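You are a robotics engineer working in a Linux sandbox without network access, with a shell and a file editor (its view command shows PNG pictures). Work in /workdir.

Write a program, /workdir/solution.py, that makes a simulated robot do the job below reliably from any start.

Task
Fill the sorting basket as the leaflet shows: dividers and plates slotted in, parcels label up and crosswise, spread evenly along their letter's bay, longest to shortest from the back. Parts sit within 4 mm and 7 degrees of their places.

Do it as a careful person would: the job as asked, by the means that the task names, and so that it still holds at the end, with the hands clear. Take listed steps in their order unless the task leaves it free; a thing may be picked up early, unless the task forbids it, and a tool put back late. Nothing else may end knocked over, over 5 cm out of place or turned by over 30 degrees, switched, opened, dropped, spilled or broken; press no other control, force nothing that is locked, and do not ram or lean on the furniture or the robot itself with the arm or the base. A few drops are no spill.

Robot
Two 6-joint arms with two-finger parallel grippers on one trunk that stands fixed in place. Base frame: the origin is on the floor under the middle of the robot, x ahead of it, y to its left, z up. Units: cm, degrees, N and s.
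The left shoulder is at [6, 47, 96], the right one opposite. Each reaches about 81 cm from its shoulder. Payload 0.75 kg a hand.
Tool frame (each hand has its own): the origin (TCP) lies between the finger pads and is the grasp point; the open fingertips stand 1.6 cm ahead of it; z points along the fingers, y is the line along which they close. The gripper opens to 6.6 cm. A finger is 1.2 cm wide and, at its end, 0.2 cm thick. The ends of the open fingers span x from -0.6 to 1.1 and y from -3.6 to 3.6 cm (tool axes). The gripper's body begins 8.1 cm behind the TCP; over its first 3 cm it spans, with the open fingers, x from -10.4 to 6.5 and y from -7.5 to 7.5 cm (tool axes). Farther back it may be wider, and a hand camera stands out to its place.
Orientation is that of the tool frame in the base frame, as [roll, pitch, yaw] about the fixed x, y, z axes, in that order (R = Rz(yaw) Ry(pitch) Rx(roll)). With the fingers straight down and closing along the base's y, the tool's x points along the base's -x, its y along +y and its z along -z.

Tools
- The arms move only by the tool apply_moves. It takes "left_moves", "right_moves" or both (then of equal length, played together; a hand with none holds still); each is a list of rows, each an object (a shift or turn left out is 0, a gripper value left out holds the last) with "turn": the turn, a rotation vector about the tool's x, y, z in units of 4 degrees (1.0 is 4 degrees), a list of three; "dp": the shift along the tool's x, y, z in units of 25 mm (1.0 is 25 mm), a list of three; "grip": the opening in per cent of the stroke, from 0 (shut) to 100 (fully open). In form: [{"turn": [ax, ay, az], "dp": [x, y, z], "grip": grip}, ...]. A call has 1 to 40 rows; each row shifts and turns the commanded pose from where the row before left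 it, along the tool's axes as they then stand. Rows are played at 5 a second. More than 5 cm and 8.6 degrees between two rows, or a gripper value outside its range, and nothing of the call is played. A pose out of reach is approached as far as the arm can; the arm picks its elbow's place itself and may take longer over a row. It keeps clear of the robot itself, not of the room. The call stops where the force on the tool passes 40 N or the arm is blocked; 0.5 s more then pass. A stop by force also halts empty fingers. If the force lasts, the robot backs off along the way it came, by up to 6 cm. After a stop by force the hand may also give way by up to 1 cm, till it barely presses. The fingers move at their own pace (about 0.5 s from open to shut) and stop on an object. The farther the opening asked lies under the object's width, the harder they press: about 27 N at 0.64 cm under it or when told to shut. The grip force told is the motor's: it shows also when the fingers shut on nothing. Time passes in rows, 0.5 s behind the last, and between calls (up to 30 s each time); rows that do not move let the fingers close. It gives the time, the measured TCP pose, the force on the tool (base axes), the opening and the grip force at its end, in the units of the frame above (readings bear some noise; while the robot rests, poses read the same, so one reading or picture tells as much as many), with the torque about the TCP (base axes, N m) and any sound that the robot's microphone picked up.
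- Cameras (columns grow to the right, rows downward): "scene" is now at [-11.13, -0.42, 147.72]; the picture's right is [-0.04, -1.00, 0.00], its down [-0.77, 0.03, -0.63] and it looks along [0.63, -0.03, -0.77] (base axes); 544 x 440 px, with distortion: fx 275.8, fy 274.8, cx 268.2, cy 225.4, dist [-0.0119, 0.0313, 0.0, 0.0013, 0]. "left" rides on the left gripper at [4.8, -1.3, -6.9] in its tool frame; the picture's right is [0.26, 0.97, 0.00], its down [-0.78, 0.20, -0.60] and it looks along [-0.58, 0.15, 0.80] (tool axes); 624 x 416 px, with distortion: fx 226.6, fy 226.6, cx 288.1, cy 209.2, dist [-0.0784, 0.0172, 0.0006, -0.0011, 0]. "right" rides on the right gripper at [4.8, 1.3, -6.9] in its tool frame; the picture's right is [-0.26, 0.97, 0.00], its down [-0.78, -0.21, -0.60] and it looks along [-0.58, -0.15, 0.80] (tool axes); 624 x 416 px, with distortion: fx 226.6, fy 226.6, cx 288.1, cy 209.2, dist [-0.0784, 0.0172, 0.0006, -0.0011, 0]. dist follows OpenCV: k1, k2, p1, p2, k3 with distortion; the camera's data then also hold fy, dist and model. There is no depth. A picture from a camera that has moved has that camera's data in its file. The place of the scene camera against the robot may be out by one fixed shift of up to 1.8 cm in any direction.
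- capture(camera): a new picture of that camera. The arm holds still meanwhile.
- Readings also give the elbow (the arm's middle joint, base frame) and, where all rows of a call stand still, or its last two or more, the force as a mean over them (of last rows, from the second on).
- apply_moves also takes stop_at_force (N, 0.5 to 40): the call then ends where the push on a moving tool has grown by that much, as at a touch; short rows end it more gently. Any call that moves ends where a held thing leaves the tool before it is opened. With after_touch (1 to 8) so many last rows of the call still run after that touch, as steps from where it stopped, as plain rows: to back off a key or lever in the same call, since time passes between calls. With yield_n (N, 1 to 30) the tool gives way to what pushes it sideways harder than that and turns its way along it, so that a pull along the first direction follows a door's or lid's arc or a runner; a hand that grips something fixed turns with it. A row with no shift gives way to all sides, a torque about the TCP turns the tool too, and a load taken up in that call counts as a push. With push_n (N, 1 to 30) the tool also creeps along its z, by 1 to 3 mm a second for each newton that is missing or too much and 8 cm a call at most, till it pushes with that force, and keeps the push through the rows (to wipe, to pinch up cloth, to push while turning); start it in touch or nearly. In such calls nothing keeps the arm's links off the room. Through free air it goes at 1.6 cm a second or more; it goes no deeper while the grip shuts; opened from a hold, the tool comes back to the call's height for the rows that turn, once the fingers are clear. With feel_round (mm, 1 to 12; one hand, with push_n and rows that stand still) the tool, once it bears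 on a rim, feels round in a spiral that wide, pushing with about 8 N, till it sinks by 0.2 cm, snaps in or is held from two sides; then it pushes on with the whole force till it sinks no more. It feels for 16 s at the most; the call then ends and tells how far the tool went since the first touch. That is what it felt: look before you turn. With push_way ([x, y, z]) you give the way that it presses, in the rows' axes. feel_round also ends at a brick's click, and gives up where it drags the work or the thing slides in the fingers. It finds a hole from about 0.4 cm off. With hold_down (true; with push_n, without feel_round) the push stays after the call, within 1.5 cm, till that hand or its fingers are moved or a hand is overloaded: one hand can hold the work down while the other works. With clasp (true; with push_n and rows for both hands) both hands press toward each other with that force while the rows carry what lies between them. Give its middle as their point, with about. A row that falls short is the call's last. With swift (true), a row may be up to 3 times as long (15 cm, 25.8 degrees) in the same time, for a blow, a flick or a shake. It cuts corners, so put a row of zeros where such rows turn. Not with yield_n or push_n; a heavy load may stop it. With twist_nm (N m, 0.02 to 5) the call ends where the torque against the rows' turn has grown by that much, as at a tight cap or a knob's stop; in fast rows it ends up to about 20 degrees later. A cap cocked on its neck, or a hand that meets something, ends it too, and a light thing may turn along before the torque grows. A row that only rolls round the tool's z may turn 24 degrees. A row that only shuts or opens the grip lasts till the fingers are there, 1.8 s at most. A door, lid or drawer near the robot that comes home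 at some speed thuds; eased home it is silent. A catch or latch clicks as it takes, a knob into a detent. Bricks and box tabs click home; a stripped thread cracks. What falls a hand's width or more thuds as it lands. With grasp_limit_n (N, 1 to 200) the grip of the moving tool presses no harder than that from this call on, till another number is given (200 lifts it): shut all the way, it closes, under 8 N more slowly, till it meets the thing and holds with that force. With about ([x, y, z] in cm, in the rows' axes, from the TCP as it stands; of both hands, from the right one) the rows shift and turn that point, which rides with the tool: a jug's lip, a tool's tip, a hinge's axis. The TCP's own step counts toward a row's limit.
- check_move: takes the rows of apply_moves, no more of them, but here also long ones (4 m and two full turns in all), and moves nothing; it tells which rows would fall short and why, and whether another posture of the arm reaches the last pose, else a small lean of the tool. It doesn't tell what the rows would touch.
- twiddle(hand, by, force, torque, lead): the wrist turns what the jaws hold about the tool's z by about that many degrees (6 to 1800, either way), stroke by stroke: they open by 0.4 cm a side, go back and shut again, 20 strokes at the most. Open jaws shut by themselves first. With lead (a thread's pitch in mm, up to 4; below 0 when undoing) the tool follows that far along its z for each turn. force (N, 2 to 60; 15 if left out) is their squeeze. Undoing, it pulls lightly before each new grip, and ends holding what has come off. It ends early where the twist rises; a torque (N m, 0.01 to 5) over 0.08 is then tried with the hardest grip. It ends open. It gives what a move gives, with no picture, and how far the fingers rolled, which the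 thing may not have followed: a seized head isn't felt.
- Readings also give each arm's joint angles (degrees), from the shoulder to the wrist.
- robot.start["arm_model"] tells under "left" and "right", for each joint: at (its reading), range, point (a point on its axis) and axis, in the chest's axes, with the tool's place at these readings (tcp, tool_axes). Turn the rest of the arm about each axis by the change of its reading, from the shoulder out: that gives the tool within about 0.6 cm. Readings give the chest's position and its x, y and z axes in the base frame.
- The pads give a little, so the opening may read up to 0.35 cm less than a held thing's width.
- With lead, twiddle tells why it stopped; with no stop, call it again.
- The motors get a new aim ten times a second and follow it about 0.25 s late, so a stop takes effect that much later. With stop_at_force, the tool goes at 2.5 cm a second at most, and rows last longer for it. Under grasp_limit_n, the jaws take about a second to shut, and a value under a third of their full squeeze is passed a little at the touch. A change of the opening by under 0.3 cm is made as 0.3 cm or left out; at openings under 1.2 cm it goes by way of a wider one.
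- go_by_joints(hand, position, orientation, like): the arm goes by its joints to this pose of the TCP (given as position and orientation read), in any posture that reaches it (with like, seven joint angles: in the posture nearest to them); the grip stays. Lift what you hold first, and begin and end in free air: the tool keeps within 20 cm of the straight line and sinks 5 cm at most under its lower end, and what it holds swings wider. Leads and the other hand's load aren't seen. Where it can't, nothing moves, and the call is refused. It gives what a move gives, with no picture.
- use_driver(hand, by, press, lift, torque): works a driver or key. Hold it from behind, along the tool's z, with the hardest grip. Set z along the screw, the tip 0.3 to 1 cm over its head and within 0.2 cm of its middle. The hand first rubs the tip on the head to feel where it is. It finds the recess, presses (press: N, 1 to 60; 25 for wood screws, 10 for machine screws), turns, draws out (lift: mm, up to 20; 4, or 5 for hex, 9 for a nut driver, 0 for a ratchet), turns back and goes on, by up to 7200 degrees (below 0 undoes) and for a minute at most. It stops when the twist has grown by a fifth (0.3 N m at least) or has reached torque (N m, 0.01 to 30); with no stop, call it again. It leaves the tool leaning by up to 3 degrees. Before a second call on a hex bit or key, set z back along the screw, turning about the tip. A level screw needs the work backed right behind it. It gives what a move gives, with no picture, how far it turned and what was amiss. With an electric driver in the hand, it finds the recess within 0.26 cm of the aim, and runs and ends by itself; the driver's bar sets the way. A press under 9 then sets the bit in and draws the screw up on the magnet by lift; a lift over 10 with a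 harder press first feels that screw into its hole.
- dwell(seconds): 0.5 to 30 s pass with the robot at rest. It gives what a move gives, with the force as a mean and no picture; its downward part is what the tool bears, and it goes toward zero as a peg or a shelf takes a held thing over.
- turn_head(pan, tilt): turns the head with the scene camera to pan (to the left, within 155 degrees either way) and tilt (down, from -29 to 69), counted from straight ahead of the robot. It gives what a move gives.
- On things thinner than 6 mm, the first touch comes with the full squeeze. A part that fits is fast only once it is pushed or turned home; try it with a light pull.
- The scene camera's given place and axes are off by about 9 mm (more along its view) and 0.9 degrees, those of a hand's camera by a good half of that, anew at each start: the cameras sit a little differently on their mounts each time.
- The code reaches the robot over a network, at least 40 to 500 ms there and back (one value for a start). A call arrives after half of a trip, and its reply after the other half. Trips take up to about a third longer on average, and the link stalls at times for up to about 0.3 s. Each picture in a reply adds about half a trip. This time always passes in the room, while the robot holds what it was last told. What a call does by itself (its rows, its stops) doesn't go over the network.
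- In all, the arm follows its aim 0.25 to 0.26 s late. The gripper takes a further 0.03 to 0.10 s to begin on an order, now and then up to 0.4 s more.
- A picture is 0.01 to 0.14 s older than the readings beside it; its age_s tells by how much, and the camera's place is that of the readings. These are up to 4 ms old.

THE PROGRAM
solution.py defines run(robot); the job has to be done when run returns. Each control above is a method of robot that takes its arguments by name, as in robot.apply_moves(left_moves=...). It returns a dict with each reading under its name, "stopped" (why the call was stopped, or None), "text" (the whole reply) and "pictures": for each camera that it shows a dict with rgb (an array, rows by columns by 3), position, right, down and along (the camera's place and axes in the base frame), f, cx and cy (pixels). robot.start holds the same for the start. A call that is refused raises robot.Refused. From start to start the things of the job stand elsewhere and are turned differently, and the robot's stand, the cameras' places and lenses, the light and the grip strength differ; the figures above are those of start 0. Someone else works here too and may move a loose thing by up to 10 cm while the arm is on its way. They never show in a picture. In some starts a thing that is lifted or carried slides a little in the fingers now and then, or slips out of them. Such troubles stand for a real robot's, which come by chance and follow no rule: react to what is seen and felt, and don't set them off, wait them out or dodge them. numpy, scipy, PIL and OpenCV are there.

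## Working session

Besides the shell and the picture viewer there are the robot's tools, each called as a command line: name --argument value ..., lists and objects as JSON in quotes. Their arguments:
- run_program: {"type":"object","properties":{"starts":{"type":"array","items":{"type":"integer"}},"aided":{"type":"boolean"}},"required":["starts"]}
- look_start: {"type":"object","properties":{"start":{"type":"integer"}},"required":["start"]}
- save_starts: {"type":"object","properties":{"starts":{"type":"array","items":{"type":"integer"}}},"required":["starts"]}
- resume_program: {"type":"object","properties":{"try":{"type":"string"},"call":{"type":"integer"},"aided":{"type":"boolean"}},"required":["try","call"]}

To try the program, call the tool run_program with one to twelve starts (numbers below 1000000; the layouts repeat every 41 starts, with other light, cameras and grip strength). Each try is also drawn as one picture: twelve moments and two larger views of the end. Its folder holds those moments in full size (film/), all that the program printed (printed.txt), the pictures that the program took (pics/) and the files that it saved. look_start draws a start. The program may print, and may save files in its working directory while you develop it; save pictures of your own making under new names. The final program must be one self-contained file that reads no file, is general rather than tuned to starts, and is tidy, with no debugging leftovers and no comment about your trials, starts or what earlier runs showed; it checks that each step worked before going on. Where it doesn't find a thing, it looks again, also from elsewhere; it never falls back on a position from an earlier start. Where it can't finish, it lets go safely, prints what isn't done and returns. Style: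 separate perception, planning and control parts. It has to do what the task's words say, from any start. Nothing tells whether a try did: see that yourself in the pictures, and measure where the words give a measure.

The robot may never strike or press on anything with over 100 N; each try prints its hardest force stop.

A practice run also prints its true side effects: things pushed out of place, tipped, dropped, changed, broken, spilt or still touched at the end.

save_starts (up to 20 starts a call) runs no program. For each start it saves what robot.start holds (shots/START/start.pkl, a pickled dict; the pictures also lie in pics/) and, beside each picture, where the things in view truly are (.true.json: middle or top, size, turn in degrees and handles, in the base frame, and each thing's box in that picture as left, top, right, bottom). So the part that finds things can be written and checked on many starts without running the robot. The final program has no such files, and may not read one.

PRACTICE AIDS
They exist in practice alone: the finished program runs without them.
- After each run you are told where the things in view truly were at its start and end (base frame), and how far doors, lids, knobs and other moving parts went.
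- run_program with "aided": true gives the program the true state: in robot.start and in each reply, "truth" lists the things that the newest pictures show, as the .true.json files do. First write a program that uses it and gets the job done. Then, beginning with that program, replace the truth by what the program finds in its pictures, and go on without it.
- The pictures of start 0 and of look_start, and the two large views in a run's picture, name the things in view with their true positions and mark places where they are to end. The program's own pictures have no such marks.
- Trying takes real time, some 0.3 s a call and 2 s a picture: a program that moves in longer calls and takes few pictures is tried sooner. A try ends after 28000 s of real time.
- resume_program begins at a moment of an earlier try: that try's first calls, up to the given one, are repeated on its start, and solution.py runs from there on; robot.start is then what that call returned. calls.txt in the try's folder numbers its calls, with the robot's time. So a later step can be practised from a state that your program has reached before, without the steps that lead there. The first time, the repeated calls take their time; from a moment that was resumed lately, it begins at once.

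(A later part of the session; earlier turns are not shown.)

```bash
cd /workdir && cat src/70_job.py src/30_kit.py src/54_basket_plans.py
```

```text
# ======================================================================================================================
# The job
# ======================================================================================================================

class NoWay(Exception):
    """A part is not to be found, or cannot be brought to its place."""


class Job:
    """Does the leaflet's steps in their order, and tries again where something goes wrong."""

    WELL_PLACED, PLACED = (0.2, 3.5), (0.31, 5.5)
    MOST_STEPS, MOST_TROUBLES = 24, 5  # for one part at a time

    def __init__(self, robot):
        self.mishaps = (Trouble, robot.Refused, ValueError, cv2.error)
        self.rig = Rig(robot)
        self.eyes = Eyes(self.rig)
        self.world = self.handler = None
        self.drags, self.slides = collections.Counter(), collections.Counter()

    def attempt(self, action, *arguments):
        """Runs an action, and gets the hands clear if it fails. Tells whether it ran to its end."""
        try:
            action(*arguments)
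            return True
        except self.mishaps as mishap:
            print(f"trouble: {mishap}")
        if self.handler:
            with contextlib.suppress(*self.mishaps):
                self.handler.back_off()
                self.eyes.relocate_basket()
        return False

    def prepare(self):
        if not self.handler:
            self.eyes.find_basket()
            self.world, self.handler = self.rig.world, Handler(self.rig, self.eyes)
        self.eyes.survey()
        for part in PARTS:
            if part not in self.world.poses:
                self.eyes.search(part, self.last_seen(part))

    def last_seen(self, part):
        """Where to begin looking for a part. One not yet seen may stand by its like, or lie behind the basket."""
        likes = [pose for each, pose in self.world.poses.items() if each.kind == part.kind != "parcel"]
        return self.world.last_seen.get(part, (likes or [self.world.board @ shift(BOARD_HALF[0])])[0][:3, 3])

    def bring_basket_near(self, parts):
        """Slides the basket to where the hands reach all of it, unless the parts can be dragged as it stands."""
        places = [] if all(map(self.drag_for, parts)) else working_places(self.world)
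        if places and not alike(self.world.basket, places[0], 2.5, 6.0):
            self.handler.slide_basket(places[0], (0.6, 1.0))
            self.eyes.study_floor(3, doubt=2.0)

    def return_basket(self):
        if not alike(self.world.basket, self.world.home, 0.25, 0.7):
            self.handler.slide_basket(self.world.home, (0.08, 0.2))

    def is_done(self, part):
        return self.world.in_place(part, *(self.WELL_PLACED if self.drags[part] < 2 else self.PLACED))

    def drag_for(self, part):
        """How to drag a part to its place as the basket stands, or None."""
        if part in self.world.poses and self.drags[part] % 6 < 5:
            return Planner(self.world, part, self.world.target(part)).drag_from(self.world.poses[part])

    def step(self, part):
        """Takes the next step toward a part's place."""
        world, hand = self.world, self.rig.holder()
        if hand:
            return self.carry_on(hand)
        if part not in world.poses:
            if not self.eyes.search(part, self.last_seen(part)):
                raise NoWay(f"the {part.name} is not to be found")
            return
        reach = self.drag_for(part)
        if reach or world.in_place(part, *self.PLACED):
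            self.drags[part] += 1
            return reach and self.handler.drag(part, reach)
        reach, cost = Planner(world, part, world.target(part)).from_rest(world.poses[part])
        if cost > 30 and self.slides[part] < 2:
            cost_there, place = best_working_place(world, part)
            if cost_there < cost - 5 and not alike(place, world.basket, 1.0, 3.0):
                self.slides[part] += 1
                return self.handler.slide_basket(place, (0.3, 1.0))
        if not reach:
            raise NoWay(f"no way to bring the {part.name} to its place")
        world.poses[part] = reach.pose
        self.handler.pick(part, reach)

    def carry_on(self, hand):
        held = self.rig.held[hand]
        planner = Planner(self.world, held.part, self.world.target(held.part))
        step = planner.from_hand(hand, held.final_grip, held.width)
        if isinstance(step, Handover):
            return self.handler.hand_over(hand, step)
        self.handler.put(step or planner.set_down(hand, held.final_grip, held.width, held.origin))
        self.drags[held.part] = 0

    def set_down(self, hand):
        held = self.rig.held[hand]
        planner = Planner(self.world, held.part, self.world.target(held.part))
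        self.handler.put(planner.set_down(hand, held.final_grip, held.width, held.origin))

    def let_go(self):
        for way in (self.set_down, self.set_down, self.set_down, self.handler.lay_down):
            if self.rig.holder():
                self.attempt(way, self.rig.holder())

    def bring(self, part):
        troubles = 0
        try:
            for _ in range(self.MOST_STEPS):
                if not self.is_done(part) and troubles < self.MOST_TROUBLES:
                    troubles += not self.attempt(self.step, part)
        except NoWay as reason:
            print(reason)
        self.let_go()

    def review(self):
        """Measures all parts once more, and takes a closer look at those that are not in place."""
        view = self.eyes.relocate_basket()
        for part in PARTS:
            if self.world.in_place(part, 1.0, 10.0):
                view = self.eyes.measure(part, view)
            if part in self.world.poses and part in self.undone():
                view = self.eyes.measure(part) or view

    def undone(self):
        return [part for part in PARTS if not (self.world and self.world.in_place(part, *self.PLACED))]

    def fill(self):
        """Goes through the leaflet's steps, with two tries at each, and again for what is not in place after that."""
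        for _ in range(3):
            for step, _ in itertools.product((DIVIDERS, PLATES, PARCELS), range(2)):
                todo = [part for part in self.undone() if part in step]
                self.attempt(self.bring_basket_near, todo)
                for part in todo:
                    self.bring(part)
            self.attempt(self.review)
            if not self.undone():
                return

    def put_basket_back(self):
        """Returns the basket to where it stood. Tells whether all in it has stayed in place."""
        undone, before = self.undone(), self.world.basket
        for _ in range(3):
            self.attempt(self.return_basket)
        if self.world.basket is not before:
            self.attempt(self.review)
        return set(self.undone()) <= set(undone)

    def run(self):
        if any(self.attempt(self.prepare) for _ in range(3)):
            for _ in range(3):
                self.fill()
                if self.put_basket_back():
                    break
        if self.world:
            self.attempt(self.rig.park, *HANDS)
        undone = ", ".join(part.name for part in self.undone())
        print(f"Not in place: {undone}." if undone else "The basket is filled as the leaflet shows.")


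def run(robot):
    Job(robot).run()
# ======================================================================================================================
# Model of the kit
#
# The basket frame lies on the middle of the basket's floor, with x to its back and y to its left. The frame of a part
# lies in its middle: x along its length, y across it, z up, so that a parcel's letter stands upright toward +y.
# ======================================================================================================================

TABLE_TOP, BOARD_TOP, BASKET_FLOOR = 75.0, 75.8, 76.2
BOARD_HALF, LIP_HALF, BASKET_ON_BOARD = np.array([19.0, 44.0]), np.array([0.4, 44.0, 1.5]), 1.2
LEAFLET_FOOT, LEAFLET_SIDE, LEAFLET_SLOPE, LEAFLET_TOP = 23.0, 8.0, 1.8, 103.0  # from the middle of the board
TABLE_FRONT, TABLE_SIDE, RIGHT_WALL = -20.5, 58.0, -68.5  # from the middle of the board
FLOOR_HALF, RIM_HALF, RIM_TOP = np.array([12.3, 16.3]), np.array([15.7, 19.6]), 10.7
RIM_PINCH, RIM_WIDTH = (-14.9, 9.7), 1.4  # x and z at which the front rim is held, and its width
SLOT_Y, RIB_TOP = 5.57, 5.75
POCKET_X, POCKET_TOP, POCKET_FLOOR = 15.1, 12.4, 10.85
SLOT_DEPTH = {"parcel": 0.0, "plate": POCKET_TOP - POCKET_FLOOR, "divider": RIB_TOP}
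BAY_Y = {"A": 11.17, "B": 0.0, "C": -11.17}
HOLE_STEP = np.array([0.78, 0.39])
# The strokes of the letters, for a height of 1.
LETTERS = {"A": [[(-0.38, -0.48), (0, 0.5), (0.4, -0.5)], [(-0.25, -0.18), (0.28, -0.2)]],
           "B": [[(0.13, 0.03), (0.26, 0.21), (0.18, 0.44), (-0.37, 0.48), (-0.37, -0.47), (0.06, -0.51), (0.3, -0.33),
                  (0.32, -0.15), (0.13, 0.03), (-0.37, 0.04)]],
           "C": [[(0.3, 0.38), (0.07, 0.5), (-0.21, 0.4), (-0.38, 0.1), (-0.28, -0.32), (-0.06, -0.5), (0.17, -0.49),
                  (0.3, -0.39)]]}


@dataclass(eq=False)
class Part:
    name: str
    kind: str
    size: np.ndarray
    place: np.ndarray  # in the basket frame
    letter: str = ""
    letter_height: float = 0.0
    label_skew: float = 0.0


def divider(name, y):
    return Part(name, "divider", np.array([27.2, 0.4, 7.8]), flat_pose(0, y, 3.9, 0))


def plate(letter):
    place = flat_pose(POCKET_X, BAY_Y[letter], POCKET_FLOOR + 2.75, -90)
    return Part(f"plate {letter}", "plate", np.array([4.0, 0.4, 5.5]), place, letter)


def parcel(name, letter, x, size, *label):
    place = flat_pose(x, BAY_Y[letter], size[2] / 2, -90)
    return Part(f"{name} parcel", "parcel", np.array(size), place, letter, *label)


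# What the leaflet shows, in the order of its steps.
DIVIDERS = [divider("left divider", SLOT_Y), divider("right divider", -SLOT_Y)]
PLATES = [plate("A"), plate("C"), plate("B")]
PARCELS = [parcel("thick", "A", 8.68, (8.9, 4.9, 4.0), 2.01, -2.0),
           parcel("flat", "A", 1.68, (7.7, 4.1, 1.9), 1.97, 0.0),
           parcel("tiny", "A", -9.48, (4.7, 2.9, 1.8), 1.52, 1.7),
           parcel("roll", "A", -4.3, (6.5, 3.0, 2.4), 1.57, 0.0),
           parcel("long", "B", 7.9, (9.1, 4.5, 3.0), 2.2, 0.0),
           parcel("short", "B", -0.03, (6.9, 3.9, 2.6), 2.2, 1.0),
           parcel("slim", "B", -7.9, (5.5, 2.9, 2.0), 1.66, 0.0),
           parcel("wide", "C", 7.98, (8.5, 5.3, 2.6), 2.07, -1.1),
           parcel("square", "C", -0.12, (6.1, 4.9, 3.2), 2.11, 0.0),
           parcel("stubby", "C", -8.03, (4.9, 3.3, 2.8), 1.84, 1.1)]
PARTS = DIVIDERS + PLATES + PARCELS


FLIPS = np.array([np.eye(4), turn("z", 180), turn("x", 180), turn("y", 180)])  # a box looks the same after these


def turned_like(pose, model):
    """Of the two ways round in which a divider or a plate looks the same, the one that is nearer to a model."""
    return pose if pose[:3, 0] @ model[:3, 0] > 0 else pose @ FLIPS[1]


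def is_upright(part, pose):
    """Whether this is a divider or a plate that stands on its edge."""
    return part.kind != "parcel" and abs(pose[2, 2]) > 0.7


def is_hole(index):
    """Whether the basket's floor has a hole at these (row, half column) numbers; its middle has a blank patch."""
    row, column = np.moveaxis(index, -1, 0)
    blank = (row >= -2) & (row <= 3) & (column >= -12) & (column <= 14)
    return (abs(row) <= 14) & (abs(column) <= 38) & ((row + column) % 2 == 0) & ~blank


def basket_height(x, y):
    """The height of the basket over its floor at places in its frame, and not a number beside it."""
    corner = 1.5
    beyond = np.hypot(np.maximum(abs(x) - FLOOR_HALF[0] + corner, 0), np.maximum(abs(y) - FLOOR_HALF[1] + corner, 0))
    height = np.interp(beyond - corner, [0, 1.7, 2.0, 3.45], [0, 8.9, RIM_TOP, RIM_TOP], right=np.nan)
    height = np.where((abs(x) < 5.4) & (height > 10), 11.3, height)
    height = np.where((abs(x) > 11.6) & (abs(abs(y) - SLOT_Y) < 0.5), np.maximum(height, RIB_TOP), height)
    pocket = (abs(x - POCKET_X) < 0.6) & (abs(wrap(y, BAY_Y["A"])) < 2.35) & (abs(y) < 15)
    return np.where(pocket, POCKET_TOP, height)


def rounded_outline(half, radius, z):
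    """Points round a level rectangle with round corners."""
    angle = np.radians(np.linspace(0, 90, 4))
    quarter = np.column_stack([half[0] - radius + radius * np.cos(angle), half[1] - radius + radius * np.sin(angle)])
    flat = np.vstack([quarter * signs for signs in ((1, 1), (-1, 1), (-1, -1), (1, -1))])
    return np.column_stack([flat, np.full(len(flat), z)])


BASKET_SHAPE = np.vstack([rounded_outline(RIM_HALF, 4.0, RIM_TOP - 0.2), rounded_outline(FLOOR_HALF + 0.2, 1.5, -0.4)])
# Points on the outer edge of the rim, beside the corners, handles and pockets, each with its outward direction.
RIM_EDGE = np.array([(-15.55, y, 10.45, -1, 0, 0) for y in np.arange(-15, 15.1, 1.25)]
                    + [(15.55, side * y, 10.45, 1, 0, 0) for side in (1, -1) for y in (3.5, 4.5, 5.5, 6.5, 7.5, 15)]
                    + [(end * x, side * 19.33, 10.45, 0, side, 0) for side in (1, -1) for end in (1, -1)
                       for x in (6.5, 7.5, 8.5, 9.5, 10.5, 11.5)])


def shape_of(part):
    """Points whose hull is the part."""
    half = part.size / 2
    if part.kind == "parcel":
        return np.vstack([rounded_outline(half - inset, 0.45 - inset, sign * (half[2] - drop))
                          for inset, drop in ((0.0, 0.45), (0.13, 0.13), (0.4, 0.0)) for sign in (-1, 1)])
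    corners = box_corners(half)
    if part.kind == "divider":
        corners[corners[:, 2] < 0, 0] *= 0.915
    return corners


def label_half(parcel):
    return np.array([min(4.1, parcel.size[0] - 1.85), parcel.size[1] - 0.65]) / 2


def stands_of(part, pose):
    """The wooden blocks that hold a divider or a plate at first, each as a pose and half its size."""
    places, half = ((-8.0, 8.0), (1.5, 1.2, 0.85)) if part.kind == "divider" else ((0.0,), (2.6, 0.8, 0.6))
    return [(levelled(pose, BOARD_TOP + half[2]) @ shift(x), np.array(half)) for x in places]


# ======================================================================================================================
# Planning: sliding the basket within reach, and feeling for a slot
# ======================================================================================================================

RIM_BACK = 6.0  # how far from the rim a hand waits
# How far the basket may come toward the robot, over the board's edge, and still stand firm while a part is put in.
FARTHEST_SLIDE = {"divider": 15.0, "plate": 17.0, "parcel": 15.0}


def can_slide(world, goal):
    """Whether the basket gets to the goal without meeting anything on the board."""
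    points = np.vstack([apply(pose, box_edges(-half, half, 1.0)) for pose, half in world.boxes() + world.stands
                        if not world.in_basket(pose)])
    local = apply(inverse(blend(world.basket, goal)), points)
    return not (abs(local[..., :2]) < FLOOR_HALF + 1.0 + 0.2 * (local[..., 2:]).clip(0)).all(axis=-1).any()


def working_places(world, kind="parcel"):
    """Places to which the basket may be slid to bring it within reach, the usual one first."""
    x, y = world.home[:2, 3]
    usual = np.array([np.clip(40 - x, -13, 0), np.clip(-3 - y, -2, 2)])
    shifts = np.column_stack(grid(np.clip(usual[0] + [0, -2, -4, 5], -FARTHEST_SLIDE[kind], 0), range(-4, 5, 2)))
    shifts = np.vstack([usual, np.unique(shifts, axis=0)])
    return [place for place in world.home @ shift(*shifts.T) if can_slide(world, place)]


def best_working_place(world, part):
    """The basket's place at which a part is most easily brought into it, with the cost of that."""
    best = np.inf, world.basket
    for place in working_places(world, part.kind):
        trial = world.with_basket(place)
        planner, pose = Planner(trial, part, trial.target(part)), trial.poses[part]
        cost = 0.0 if planner.drag_from(pose) else planner.from_rest(pose)[1]
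        best = min(best, (cost + 0.3 * difference(place, world.basket)[0], place), key=lambda option: option[0])
    return best


def rim_grip(hand, start, goal):
    """A hand's pose in the basket frame for pinching its own half of the front rim at both poses of the basket."""
    y, lean, roll = grid((13.0, 10.0), range(-40, 41, 10), (90, -90))
    grips = shift(RIM_PINCH[0], SIDE[hand] * y, RIM_PINCH[1]) @ turn("x", 180 + lean) @ turn("z", roll) @ shift(*-PAD)
    tools, back = blend(start, goal, 4.0)[:, None] @ grips, shift(z=-RIM_BACK)
    tools = np.concatenate([[start @ grips @ back, start @ grips], tools, tools[-1:] @ back])
    costs = joint_cost(solve_joints(hand, np.swapaxes(tools, 0, 1))) + 0.03 * abs(lean) - 0.2 * y
    costs[(apply(grips, BODY_POINTS[hand])[..., 1] * SIDE[hand]).min(axis=1) < 1.8] = np.inf
    if not np.isfinite(costs.min()):
        raise Trouble(f"the basket's rim is out of the {hand} hand's reach")
    return grips[np.argmin(costs)]


def carried_along(pose, before, after):
    """A level pose as two hands that hold it have moved it, given their tools before and after."""
    old, new = (apply(np.array(tools), [PAD])[:, 0] @ [1, 1j, 0] for tools in (before, after))
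    spin = np.angle((new[1] - new[0]) / (old[1] - old[0]))
    offset = new.mean() - old.mean() * np.exp(1j * spin)
    return flat_pose(offset.real, offset.imag, 0, np.degrees(spin)) @ pose


class Entry:
    """The way of a divider or a plate into its slot.

    A plate is tilted so that one corner leads, well clear of the pocket's end. Once that corner is in, the plate is
    drawn to the pocket's end and squared up, and the pocket's walls guide the rest of it.
    """

    # How deep the leading point is, how far from the slot's end, and the share of the tilt that is left.
    STATIONS = np.array([(-0.5, 0.6, 1), (0.2, 0.6, 1), (0.85, 0.6, 1),
                         (0.85, -0.2, 0.9), (0.9, -0.2, 0.6), (0.95, -0.15, 0.3), (1.0, -0.1, 0)])

    def __init__(self, part, tilt):
        self.tilt, self.lead = tilt, shift(np.sign(tilt) * part.size[0] / 2, 0, -part.size[2] / 2)
        depth, inset, share = self.STATIONS.T
        places = self.lead @ shift(-np.sign(tilt) * inset, 0, SLOT_DEPTH[part.kind] - depth)
        self.leads = places @ turn("y", share * tilt)

    def tools(self, slot, held):
        """The tool's poses at the stations."""
        tools = slot @ self.leads @ inverse(self.lead) @ held.final_grip
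        return shift(*(slot @ self.leads - tools @ inverse(held.grip) @ self.lead)[:, :3, 3].T) @ tools

    @staticmethod
    def best(obstacles, hand, slot, held):
        """The entry with a good tilt for which the hand has reach and room."""
        def cost(entry):
            tools = entry.tools(slot, held)
            room = obstacles.clearance(apply(tools, gripper_points(hand, held.width))).min()
            lever = abs((tools[0] @ shift(*PAD) - slot @ entry.leads[0])[:3, 3] @ slot[:3, 0])
            tightness = 20 * max(0.6 - room, 0) ** 2 if room > LEAST_CLEARANCE else np.inf
            return joint_cost(solve_joints(hand, tools)) + tightness + 0.5 * lever - 0.4 * abs(entry.tilt)

        tilts = (0, 16, -16, 12, -12) if held.part.kind == "plate" else (0,)
        return min((Entry(held.part, tilt) for tilt in tilts), key=cost)


class SlotSearch:
    """Where a slot may truly lie, given the places at which a part did not go in. All in the slot's frame."""

    CATCH, SCATTER = 0.13, 0.17

    def __init__(self, part, tilted):
        self.ends = np.array([(-0.45, 0, 0), (0.45, 0, 0)]) * part.size * (not tilted)
        self.counts = np.array([part.kind == "plate" and not tilted, 1, 0])  # which errors keep the part out
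        across, more = grid(*[np.arange(-0.6, 0.61, 0.05)] * 2)
        if part.kind == "plate":
            self.offsets = shift(more * self.counts[0], across)
        else:
            self.offsets = flat_pose(0, across, 0, np.degrees(more / self.ends[1, 0]))
        self.chances = (1 + (across ** 2 + more ** 2) / 0.3 ** 2) ** -2.5

    def _nearness(self, offset, width):
        gaps = (apply(self.offsets, self.ends) - apply(offset, self.ends)[..., None, :, :]) * self.counts
        return np.exp(-0.5 * (gaps ** 2).sum(axis=-1).max(axis=-1) / width ** 2)

    def failed_at(self, lead):
        self.chances *= 1 - 0.85 * self._nearness(lead, self.CATCH)

    def best_guess(self):
        """The likeliest pose of the slot."""
        return self.offsets[np.argmax(self._nearness(self.offsets, self.SCATTER) @ self.chances)]
```

```bash
cd /workdir && cat src/44_parts.py
```

```text
# ======================================================================================================================
# Perception: finding parts by their labels and by their shapes
# ======================================================================================================================

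ON_LEVEL = (0.6, 0.6, 0.03, 0.3, 0.3, 10.0)  # the doubt about a part that rests on a known level
IN_A_SLOT = (0.2, 0.2, 0.03, 0.3, 0.3, 1.0)
AT_A_SLANT = (0.6, 0.6, 0.15, 10.0, 10.0, 10.0)
ANYHOW = (0.6, 0.6, 0.6, 10.0, 10.0, 10.0)
LABEL_MATCH = 0.86  # the least score of a label that is recognised
LEAST_MATCH = {"parcel": (0.4, 0.4), "plate": (0.5, 0.4), "divider": (0.4, 0.25)}  # an outline's score and share seen


@dataclass(eq=False)
class Zone:
    """Views of what lies round a centre."""
    views: list
    centre: np.ndarray
    radius: float

    def has(self, pose, margin=0.0):
        return np.linalg.norm(pose[:2, 3] - self.centre[:2]) < self.radius + margin


def sheet(half, cell):
    """The points of a level picture that is centred on the origin."""
    x, y = np.meshgrid(*[np.arange(-round(size / cell), round(size / cell) + 1) * cell for size in half])
    return np.dstack([x, y, np.zeros_like(x)])


def scan(picture, cell, template, yaws, noise, most):
    """Where a turned template best correlates with a level picture, as scores with poses in the picture's frame."""
    middle, found = (np.array(picture.shape[::-1]) - 1) / 2, []
    kernel = (template - template.mean()) / template.std() / template.size
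    for yaw in yaws:
        turned = cv2.warpAffine(picture, cv2.getRotationMatrix2D(tuple(middle), float(yaw), 1), picture.shape[::-1])
        spread = cv2.blur(turned ** 2, template.shape[::-1]) - cv2.blur(turned, template.shape[::-1]) ** 2
        scores = cv2.filter2D(turned, -1, kernel) / np.sqrt(spread.clip(0) + noise ** 2)
        peaks = np.argwhere((scores == cv2.dilate(scores, np.ones((7, 7)))) & (scores > 0.25))
        peaks = peaks[(abs(peaks[:, ::-1] - middle) <= middle - np.array(template.shape[::-1]) // 2).all(axis=1)]
        for peak in peaks[np.argsort(-scores[tuple(peaks.T)])[:most]]:
            found.append((scores[tuple(peak)], yaw, (peak[::-1] - middle) * cell))
    best = []
    for score, yaw, place in sorted(found, key=lambda item: -item[0]):
        pose = turn("z", yaw) @ shift(*place)
        if all(np.linalg.norm((pose - kept)[:3, 3]) > 2.0 for _, kept in best):
            best.append((score, pose))
            if len(best) == most:
                break
    return best


@functools.cache
def label_pattern(parcel, blur, cell):
    """Points on the top of a parcel in and round its label, and how bright they look through a blur."""
    half, fine = label_half(parcel), 0.02
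    on_paper = apply(turn("z", -parcel.label_skew), sheet(half + 1.5, fine))
    canvas = (abs(on_paper[..., :2]) <= half).all(axis=-1).astype(np.float32)
    middle, scale = (np.array(canvas.shape[::-1]) - 1) / 2, parcel.letter_height / fine
    strokes = [np.round(np.array(stroke) * scale + middle).astype(np.int32) for stroke in LETTERS[parcel.letter]]
    cv2.polylines(canvas, strokes, False, 0, round(0.11 * scale))
    points = sheet(half + [0.55, 0.2], cell)
    values = sample(cv2.GaussianBlur(canvas, (0, 0), blur / fine), points[..., :2] / fine + middle)
    return points + [0, 0, parcel.size[2] / 2], values


def paleness(view, sigma):
    """Brightness in which paper stands out from all that is coloured."""
    return cv2.GaussianBlur(np.sqrt(view.rgb.min(axis=-1).astype(np.float32)), (0, 0), sigma)


def pixel_size(view, pose):
    return np.linalg.norm(pose[:3, 3] - view.pose[:3, 3]) / view.focal[0]


def spot_labels(view, parcel, pose, radius, yaws, most=1):
    """Scores and poses of the parcel, shifted and turned in the plane of its label, at which its label seems to be."""
    cell = 0.18
    _, values = label_pattern(parcel, 0.16, cell)
    pixels = view.project(apply(pose, sheet([radius + 3.6] * 2, cell) + [0, 0, parcel.size[2] / 2]))
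    picture = sample(paleness(view, round(max(0.12 / pixel_size(view, pose), 0.5), 1)), pixels)
    return [(score, pose @ at) for score, at in scan(picture, cell, values, yaws, 0.3, most)]


def detail(pictures, seen, sigma=5.0):
    """What is left of a stack of pictures without shade and gloss, at the pixels that are seen."""
    def nearby(values):
        return ndimage.gaussian_filter(values * seen, (0, sigma, sigma), mode="constant", truncate=2.5)

    share = nearby(np.ones_like(pictures[:1])) + 1e-6
    fine = pictures - nearby(pictures) / share
    energy = nearby(fine ** 2) / share
    fine = (fine / np.sqrt(energy + 0.3 * energy[:, seen].mean(axis=1)[:, None, None] + 1e-6))[:, seen]
    return (fine - fine.mean(axis=1, keepdims=True)) / (fine.std(axis=1, keepdims=True) + 1e-6)


def fit_label(view, parcel, pose, doubt, frame=np.eye(4)):
    """Moves a parcel until its label matches the view."""
    size, fit = pixel_size(view, pose), Fit(pose, 0.0, 0.0)

    def misfit(poses, blur):
        points, values = label_pattern(parcel, round(float(np.hypot(blur, size)), 2), 0.1)
        pixels = view.project(apply(poses[:, None], points))
        seen = sample(view.free, pixels[0]) > 0.99
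        fit.score, fit.seen = 0.0, seen.mean()
        if fit.seen < 0.4:
            return np.zeros((len(poses), 0)), np.zeros(0)
        found, values = detail(sample(paleness(view, round(blur / size, 1)), pixels), seen), detail(values[None], seen)
        fit.score = np.mean(found[0] * values[0])
        return (found - values) / 0.6, np.full(seen.sum(), 0.1)

    fit.pose = refine(misfit, pose, doubt, frame, (0.2, 0.2, 0.14, 0.14, 0.1, 0.1, 0.1))[0]
    return fit


@functools.lru_cache(maxsize=11)
def tints(view):
    """How green, how warm and how bright each pixel is. The first two do not change with shade."""
    red, green, blue = cv2.split(np.log(smoothed(view, 1.2) + 4))
    return np.dstack([green - (red + blue) / 2, red - blue, (red + green + blue) / 3])


def board_tint(views, world):
    """The tint of the bare board: the most common one on the side of the basket that a hand's views show."""
    x, y = grid(np.arange(-16, 17), SIDE[views[0].hand] * np.arange(24, 43))
    values = []
    for view in views:
        pixels = view.project(apply(world.board, np.column_stack([x, y, np.zeros(len(x))])))
        columns, rows = np.round(pixels[sample(view.free, pixels) > 0.99]).astype(int).T
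        values.append(tints(view)[rows, columns])
    values = np.vstack(values)
    hues = values[:, :2] / [0.015, 0.04]
    tint = values[np.argmax(cKDTree(hues).query_ball_point(hues, 1.0, return_length=True))]
    for _ in range(3):
        tint = np.median(values[(abs(values - tint) < [0.025, 0.06, 1.0]).all(axis=1)], axis=0)
    return tint


def leaflet_side(view, board):
    """How far to the left of the board's middle the leaflet begins to hide the wood of the table, less a margin."""
    x, y, z = grid((35.0,), np.arange(-6, 30, 0.5), (TABLE_TOP - BOARD_TOP,))
    warm = sample(tints(view)[..., 1], view.project(apply(board, np.column_stack([x, y, z]))))
    return max(y[np.argmax(abs(warm - np.median(warm[y < 4])) > 0.2)] - 1.0, LEAFLET_SIDE)


def ramp(values, zero, one):
    return np.clip((values - zero) / (one - zero), 0, 1)


def likeness(view, part):
    """About 1 where a pixel has the part's colour, and 0 elsewhere."""
    green, warm, bright = cv2.split(tints(view) - view.board_tint)
    if part.kind == "plate":
        mirrors_basket = ramp(bright, 0.0, -0.5)  # which makes a shaded green face look brown
        colour = {"A": ramp(warm, -0.13, -0.37),
                  "B": ramp(green - 0.4 * warm.clip(0) * (1 - mirrors_basket), 0.04, 0.17) * ramp(warm, 1.3, 1.0),
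                  "C": ramp(warm, 0.6, 0.95) * ramp(green, 0.0, 0.15)}[part.letter]
        return cv2.morphologyEx(colour, cv2.MORPH_CLOSE, np.ones((7, 7)))
    grey = ramp(warm, 0.36, 0.2) * ramp(warm, -0.35, -0.2) * ramp(green, -0.22, -0.12)
    not_board = ramp(green - 0.15 * warm.clip(0) + 0.02 * bright.clip(-0.8, 0), -0.006, -0.034)
    return grey * (np.maximum(not_board, ramp(bright, 0.3, 0.55)) if part.kind == "divider" else not_board)


def spot_shapes(zone, part, lie, world, most):
    """Poses in a zone at which something of the part's colour has its footprint, for one way in which it may lie."""
    cell, extent, middle = 0.3, abs(lie[:3, :3]) @ part.size, shift(*zone.centre[:2])
    places = apply(middle, sheet([zone.radius + extent[:2].max() / 2 + 1] * 2, cell))
    places[..., 2] = world.ground(places)
    heights = (0.5 * extent[2], 0.82 * extent[2]) if is_upright(part, lie) else (0.35 * extent[2], extent[2] - 0.1)
    levels = places + np.multiply.outer(heights, [[[0, 0, 1]]])
    filled, looks = 0.0, 0.05
    for view in zone.views:
        pixels, rays = view.project(levels), levels[1] - view.pose[:3, 3]
        backed = world.on_table(levels[1] - heights[1] * rays / rays[..., 2:].clip(max=-1.0))
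        weight = backed * sample(view.free, pixels).min(axis=0) * (25 / np.linalg.norm(rays, axis=-1)) ** 4
        filled, looks = filled + weight * sample(likeness(view, part), pixels).min(axis=0), looks + weight
    footprint = (abs(sheet(extent[:2] / 2 + 1.2, cell)[..., :2]) < extent[:2] / 2 + 0.05).all(axis=-1)
    picture, template = (cv2.GaussianBlur(np.float32(each), (0, 0), 1.0)
                         for each in (filled / looks * world.on_table(places), footprint))
    spots = scan(picture, cell, template, np.arange(0, 180, min(12, 60 / extent[0])), 0.06, most)
    poses = [middle @ pose for score, pose in spots if score > 0.45]
    return [shift(z=world.ground(pose[:3, 3]) + extent[2] / 2) @ pose @ lie for pose in poses]


def spot_fallen(zone, plate, most):
    """Poses, at any height and slant, at which a plate best covers what has its colour in the views of a zone."""
    def votes(points):
        """How much the points look like the plate in each view: from -1 to 1, and 0 where they do not show."""
        return np.array([sample(view.free * (2 * likeness(view, plate) - 1), view.project(points))
                         for view in zone.views])

    span = np.arange(-zone.radius, zone.radius, 0.4)
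    points = np.column_stack(grid(span, span, np.arange(0, 14, 0.4))) + [*zone.centre[:2], TABLE_TOP]
    points = points[votes(points).sum(axis=0) > 1.5]
    if len(points) < 30:
        return []
    densest = points[np.argmax(cKDTree(points).query_ball_point(points, 2.5, return_length=True))]
    middle = points[np.linalg.norm(points - densest, axis=1) < 4.0].mean(axis=0)
    *offsets, yaw, tilt, spin = grid(*[(-0.6, 0, 0.6)] * 3, range(0, 360, 20), range(0, 91, 15), range(0, 180, 15))
    poses = shift(*middle) @ shift(*offsets) @ turn("z", yaw) @ turn("x", tilt) @ turn("y", spin)
    face = np.column_stack(grid(np.linspace(-0.42, 0.42, 4), (0,), np.linspace(-0.43, 0.43, 5))) * plate.size
    areas = np.array([abs(poses[:, :3, 1] @ unit(middle - view.pose[:3, 3])) + 0.1 for view in zone.views])
    return poses[np.argsort(-(votes(apply(poses, face)).mean(axis=-1) * areas).sum(axis=0))[:most]]


def letter_up(views, pose):
    """Turns the pose of a plate so that its letter is in the upper half and its front is the face nearer to hand."""
    half, lead = np.column_stack(grid(np.linspace(-1.2, 1.2, 13), (0,), np.linspace(0.9, 2.1, 7))), 0.0
    for view in views:
        pixels = view.project(apply(pose @ FLIPS[::2], half))
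        upper, lower = sample(tints(view)[..., 2], pixels).std(axis=1)
        lead += (upper - lower) * sample(view.free, pixels).min() * abs(pose[:3, 1] @ unit((pose - view.pose)[:3, 3]))
    pose = pose if lead > 0 or pose[2, 2] > 0.9 else pose @ FLIPS[2]
    return pose if pose[:3, 1] @ (1, 0, -1) > 0 else pose @ FLIPS[1]


def fit_shape(views, part, pose, relief, doubt=ON_LEVEL):
    """Moves a part at rest until its outline matches the views in which most of it shows."""
    foot = pose[2, 3] - abs(pose[2, :3]) @ part.size / 2
    slotted = is_upright(part, pose) and doubt != ANYHOW
    level = foot + (2.1 if slotted else 6.0 if part.kind == "plate" else 0.7)  # a fallen plate may lie on other things
    outline = apply(pose, box_edges(-part.size / 2, part.size / 2, 1.0))
    shows = [sample(view.free, view.project(outline)).mean() / pixel_size(view, pose) for view in views]
    views = [views[k].down_to(level, relief) for k in np.argsort(shows)[::-1][:3] if shows[k] >= 0.5 * max(shows)]
    evidences = [likeness(view, part) for view in views]
    if part.kind == "divider":  # its outline tells nothing where it merges with its neighbour or with the wall
        views = [view.without(cv2.erode(each, np.ones((11, 11))) > 0.5) for view, each in zip(views, evidences)]
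    return fit_outline(views, evidences, shape_of(part), pose, doubt, reaches=(0.9, 0.6, 0.45, 0.45, 0.45),
                       count=120 if part.kind == "divider" else 60, lowest=level if slotted else 0.0)


def fit_level_label(view, parcel, pose, doubt=ON_LEVEL, loose=AT_A_SLANT, frame=np.eye(4)):
    """Fits a label within the doubt, unless the looser doubt lets it tilt and so explains it clearly better."""
    level = fit_label(view, parcel, pose, doubt, frame)
    if not 0.35 < level.score < 0.93:
        return level
    tilted = fit_label(view, parcel, level.pose, loose, frame)
    return tilted if tilted.score > level.score + 0.035 else level


def find_labelled(zone, parcels, world):
    """The poses of those parcels whose labels show in a zone. Level ones are picked out first."""
    spots, found = [], {}
    for parcel, view in itertools.product(parcels, zone.views):
        level = shift(*zone.centre[:2], BOARD_TOP + parcel.size[2] / 2)
        for score, pose in spot_labels(view, parcel, level, zone.radius, range(0, 360, 15), most=3):
            ray = pose[:3, 3] - view.pose[:3, 3]
            pose = shift(*(ray / ray[2] * (world.ground(pose[:3, 3]) - BOARD_TOP))) @ pose
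            if score > 0.68 and world.on_table(pose[:3, 3]) and world.is_free(pose[:3, 3], without=parcels):
                spots += [(parcel, view, each) for each in pose @ FLIPS[:2]]

    def is_open(parcel, view, pose):
        label, *taken = [view.project(apply(at, [(0, 0, each.size[2] / 2)]))[0]
                         for each, at in [(parcel, pose), *found.items()]]
        return parcel not in found and all(np.hypot(*(label - each)) * pixel_size(view, pose) > 2.0 for each in taken)

    for doubt, least in ((ON_LEVEL, LABEL_MATCH + 0.03), (AT_A_SLANT, LABEL_MATCH)):
        fits = [(parcel, view, fit_label(view, parcel, pose, doubt)) for parcel, view, pose in spots
                if is_open(parcel, view, pose)]
        options = [(fit.score - 0.1 * (1 - fit.seen) - 0.3 * pixel_size(view, fit.pose), parcel, view, fit.pose)
                   for parcel, view, fit in fits if fit.score > least and fit.seen > 0.6]
        for _, parcel, view, pose in sorted(options, key=lambda option: -option[0]):
            if is_open(parcel, view, pose):
                found[parcel] = pose
    return found


def is_filled(views, divider, pose):
    """Whether the upper half of a divider has its colour wherever it shows, so that it is more than an outline."""
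    x, z = grid(np.linspace(-0.42, 0.42, 15), (0.0, 0.2, 0.38))
    points = apply(pose, np.column_stack([x, 0 * x, z]) * divider.size)
    seen = [(view, view.project(points)[sample(view.free, view.project(points)) > 0.99]) for view in views]
    values = np.concatenate([sample(likeness(view, divider), pixels) for view, pixels in seen])
    return values.sum() > 0.9 * len(values)


def shape_guesses(zone, bare, part, world):
    """Poses near which the part may lie in a zone, each with its doubt and with how unusual that way to lie is."""
    lies = [turn("x", 180), turn("x", 90), turn("y", 90)] if part.kind == "parcel" else [np.eye(4), turn("x", 90)]
    for rank, lie in enumerate(lies):
        for pose in spot_shapes(bare, part, lie, world, most=5 if part.kind == "divider" else 3):
            yield pose, ON_LEVEL, 0.1 * min(rank, 1)
    if part.kind == "plate" and part in world.last_seen:
        for pose in spot_fallen(zone, part, most=4):
            yield pose, ANYHOW, 0.12


def shape_options(zone, parts, world):
    """Where in a zone these parts may lie, judged by their outlines: each as a merit, a part and a pose."""
    relief, options = Relief(world), []
    bare = Zone([view.down_to(BASKET_FLOOR + 0.6, relief) for view in zone.views], zone.centre, zone.radius)
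    for part in parts:
        for pose, doubt, oddness in shape_guesses(zone, bare, part, world):
            fit = fit_shape(zone.views, part, pose, relief, doubt)
            score, seen = LEAST_MATCH[part.kind]
            matches = fit.score > score and fit.seen > seen
            solid = part.kind != "divider" or is_filled(bare.views, part, fit.pose)
            if matches and solid and world.is_free(fit.pose[:3, 3]):
                options.append((fit.score + 0.2 * fit.seen - oddness, part, fit.pose))
    return options


def find_parts(zones, parts, world):
    """Enters those of the parts that show in the zones in the world: by their labels, then by their outlines."""
    for zone in zones:
        nearby = [parcel for parcel in PARCELS if (zone.has(world.poses[parcel], 5.0) if parcel in world.poses
                                                   else parcel in parts)]
        world.poses.update(find_labelled(zone, nearby, world))
    for kind in (PLATES, DIVIDERS, PARCELS):
        options = {}
        while missing := [part for part in kind if part in parts and part not in world.poses]:
            options.update({zone: shape_options(zone, missing, world) for zone in zones if zone not in options})
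            ranked = [(*option, zone) for zone in zones for option in options[zone] if option[1] in missing]
            if not ranked:
                break
            _, part, pose, zone = max(ranked, key=lambda option: option[0])
            if part.kind != "parcel":
                pose = letter_up(zone.views, pose) if part.letter else turned_like(pose, world.target(part))
            world.poses[part] = pose
            del options[zone]


def refit_resting(view, part, world):
    """The pose of a part that lies about where it is expected, or None if the view does not show it there."""
    pose = world.poses[part]
    if part.kind != "parcel" or pose[2, 2] < 0.7:
        doubt = IN_A_SLOT if is_upright(part, pose) else ON_LEVEL
        fit = fit_shape([view], part, pose, Relief(world, without=part), doubt)
        return fit.pose if fit.score > 0.4 and fit.score * fit.seen > 0.065 else None
    view = view.down_to(pose[2, 3] + part.size[2] / 2, Relief(world, without=part))
    for start in [pose] + [spot for _, spot in spot_labels(view, part, pose, 1.5, range(-20, 21, 10))]:
        fit = fit_level_label(view, part, start)
        if fit.score > LABEL_MATCH and fit.seen > 0.55:
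            return fit.pose
    return None


def refit_held_plate(view, plate, pose, tool, opening, lowest):
    """The pose of a plate that the other hand holds, or None. It may have sunk, or swung about the fingers' line."""
    if abs(pose[:3, 1] @ unit((pose - view.pose)[:3, 3])) < 0.25:
        return None
    view, pad = view.past_fingers(tool, opening, margin=2), tool @ shift(*PAD)
    wobble = 3.0 if opening > 1 else 1.0  # a plate that is held by its edges may also stand askew
    evidence, shape = likeness(view, plate), apply(inverse(pad) @ pose, shape_of(plate))
    sunk, swing = grid((0.0, 0.5, 1.0), (0, 12, -12))
    fits = [fit_outline([view], [evidence], shape, start, (0.2, 0.2, 0.2, wobble, 6.0, wobble),
                        (0.7, 0.5, 0.4, 0.3, 0.3, 0.3), tool, count=80, lowest=lowest)
            for start in shift(z=-sunk) @ pad @ turn("y", swing)]
    best = max(fits, key=lambda fit: fit.score - np.dot((0.15, 0.005), difference(fit.pose, pad)))
    return best.pose @ inverse(pad) @ pose if best.score > 0.58 and best.seen > 0.28 else None


def refit_held_parcel(view, part, pose, tool):
    """The pose of a held parcel that may have slid in the fingers, or None if the view does not tell."""
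    doubt, loose = (0.5, 0.25, 0.5, 0.3, 0.3, 1.0), (0.5, 0.25, 0.5, 1.0, 10.0, 1.0)
    if np.allclose(view.tool, tool):
        view = view.unmasked()
    facing, best = [each for each in pose @ FLIPS if faces(each, view)], Fit(None, LABEL_MATCH, 1.0)
    for sunk in (None, 0.0, 0.8, 1.6):
        starts = facing if sunk is None else [
            spot for each in facing
            for _, spot in spot_labels(view, part, each @ shift(z=-sunk), 1.5, range(-20, 21, 10))]
        for fit in (fit_level_label(view, part, start, doubt, loose, tool) for start in starts):
            fit.score += 0.005 * fit.pose[:3, 0] @ pose[:3, 0]
            if fit.seen > 0.55 and fit.score > best.score:
                best = fit
        if best.score > LABEL_MATCH + 0.04:
            break
    return best.pose


def faces(pose, view):
    """Whether the top of a part is turned toward a camera."""
    return pose[:3, 2] @ unit((view.pose - pose)[:3, 3]) > 0.35
```

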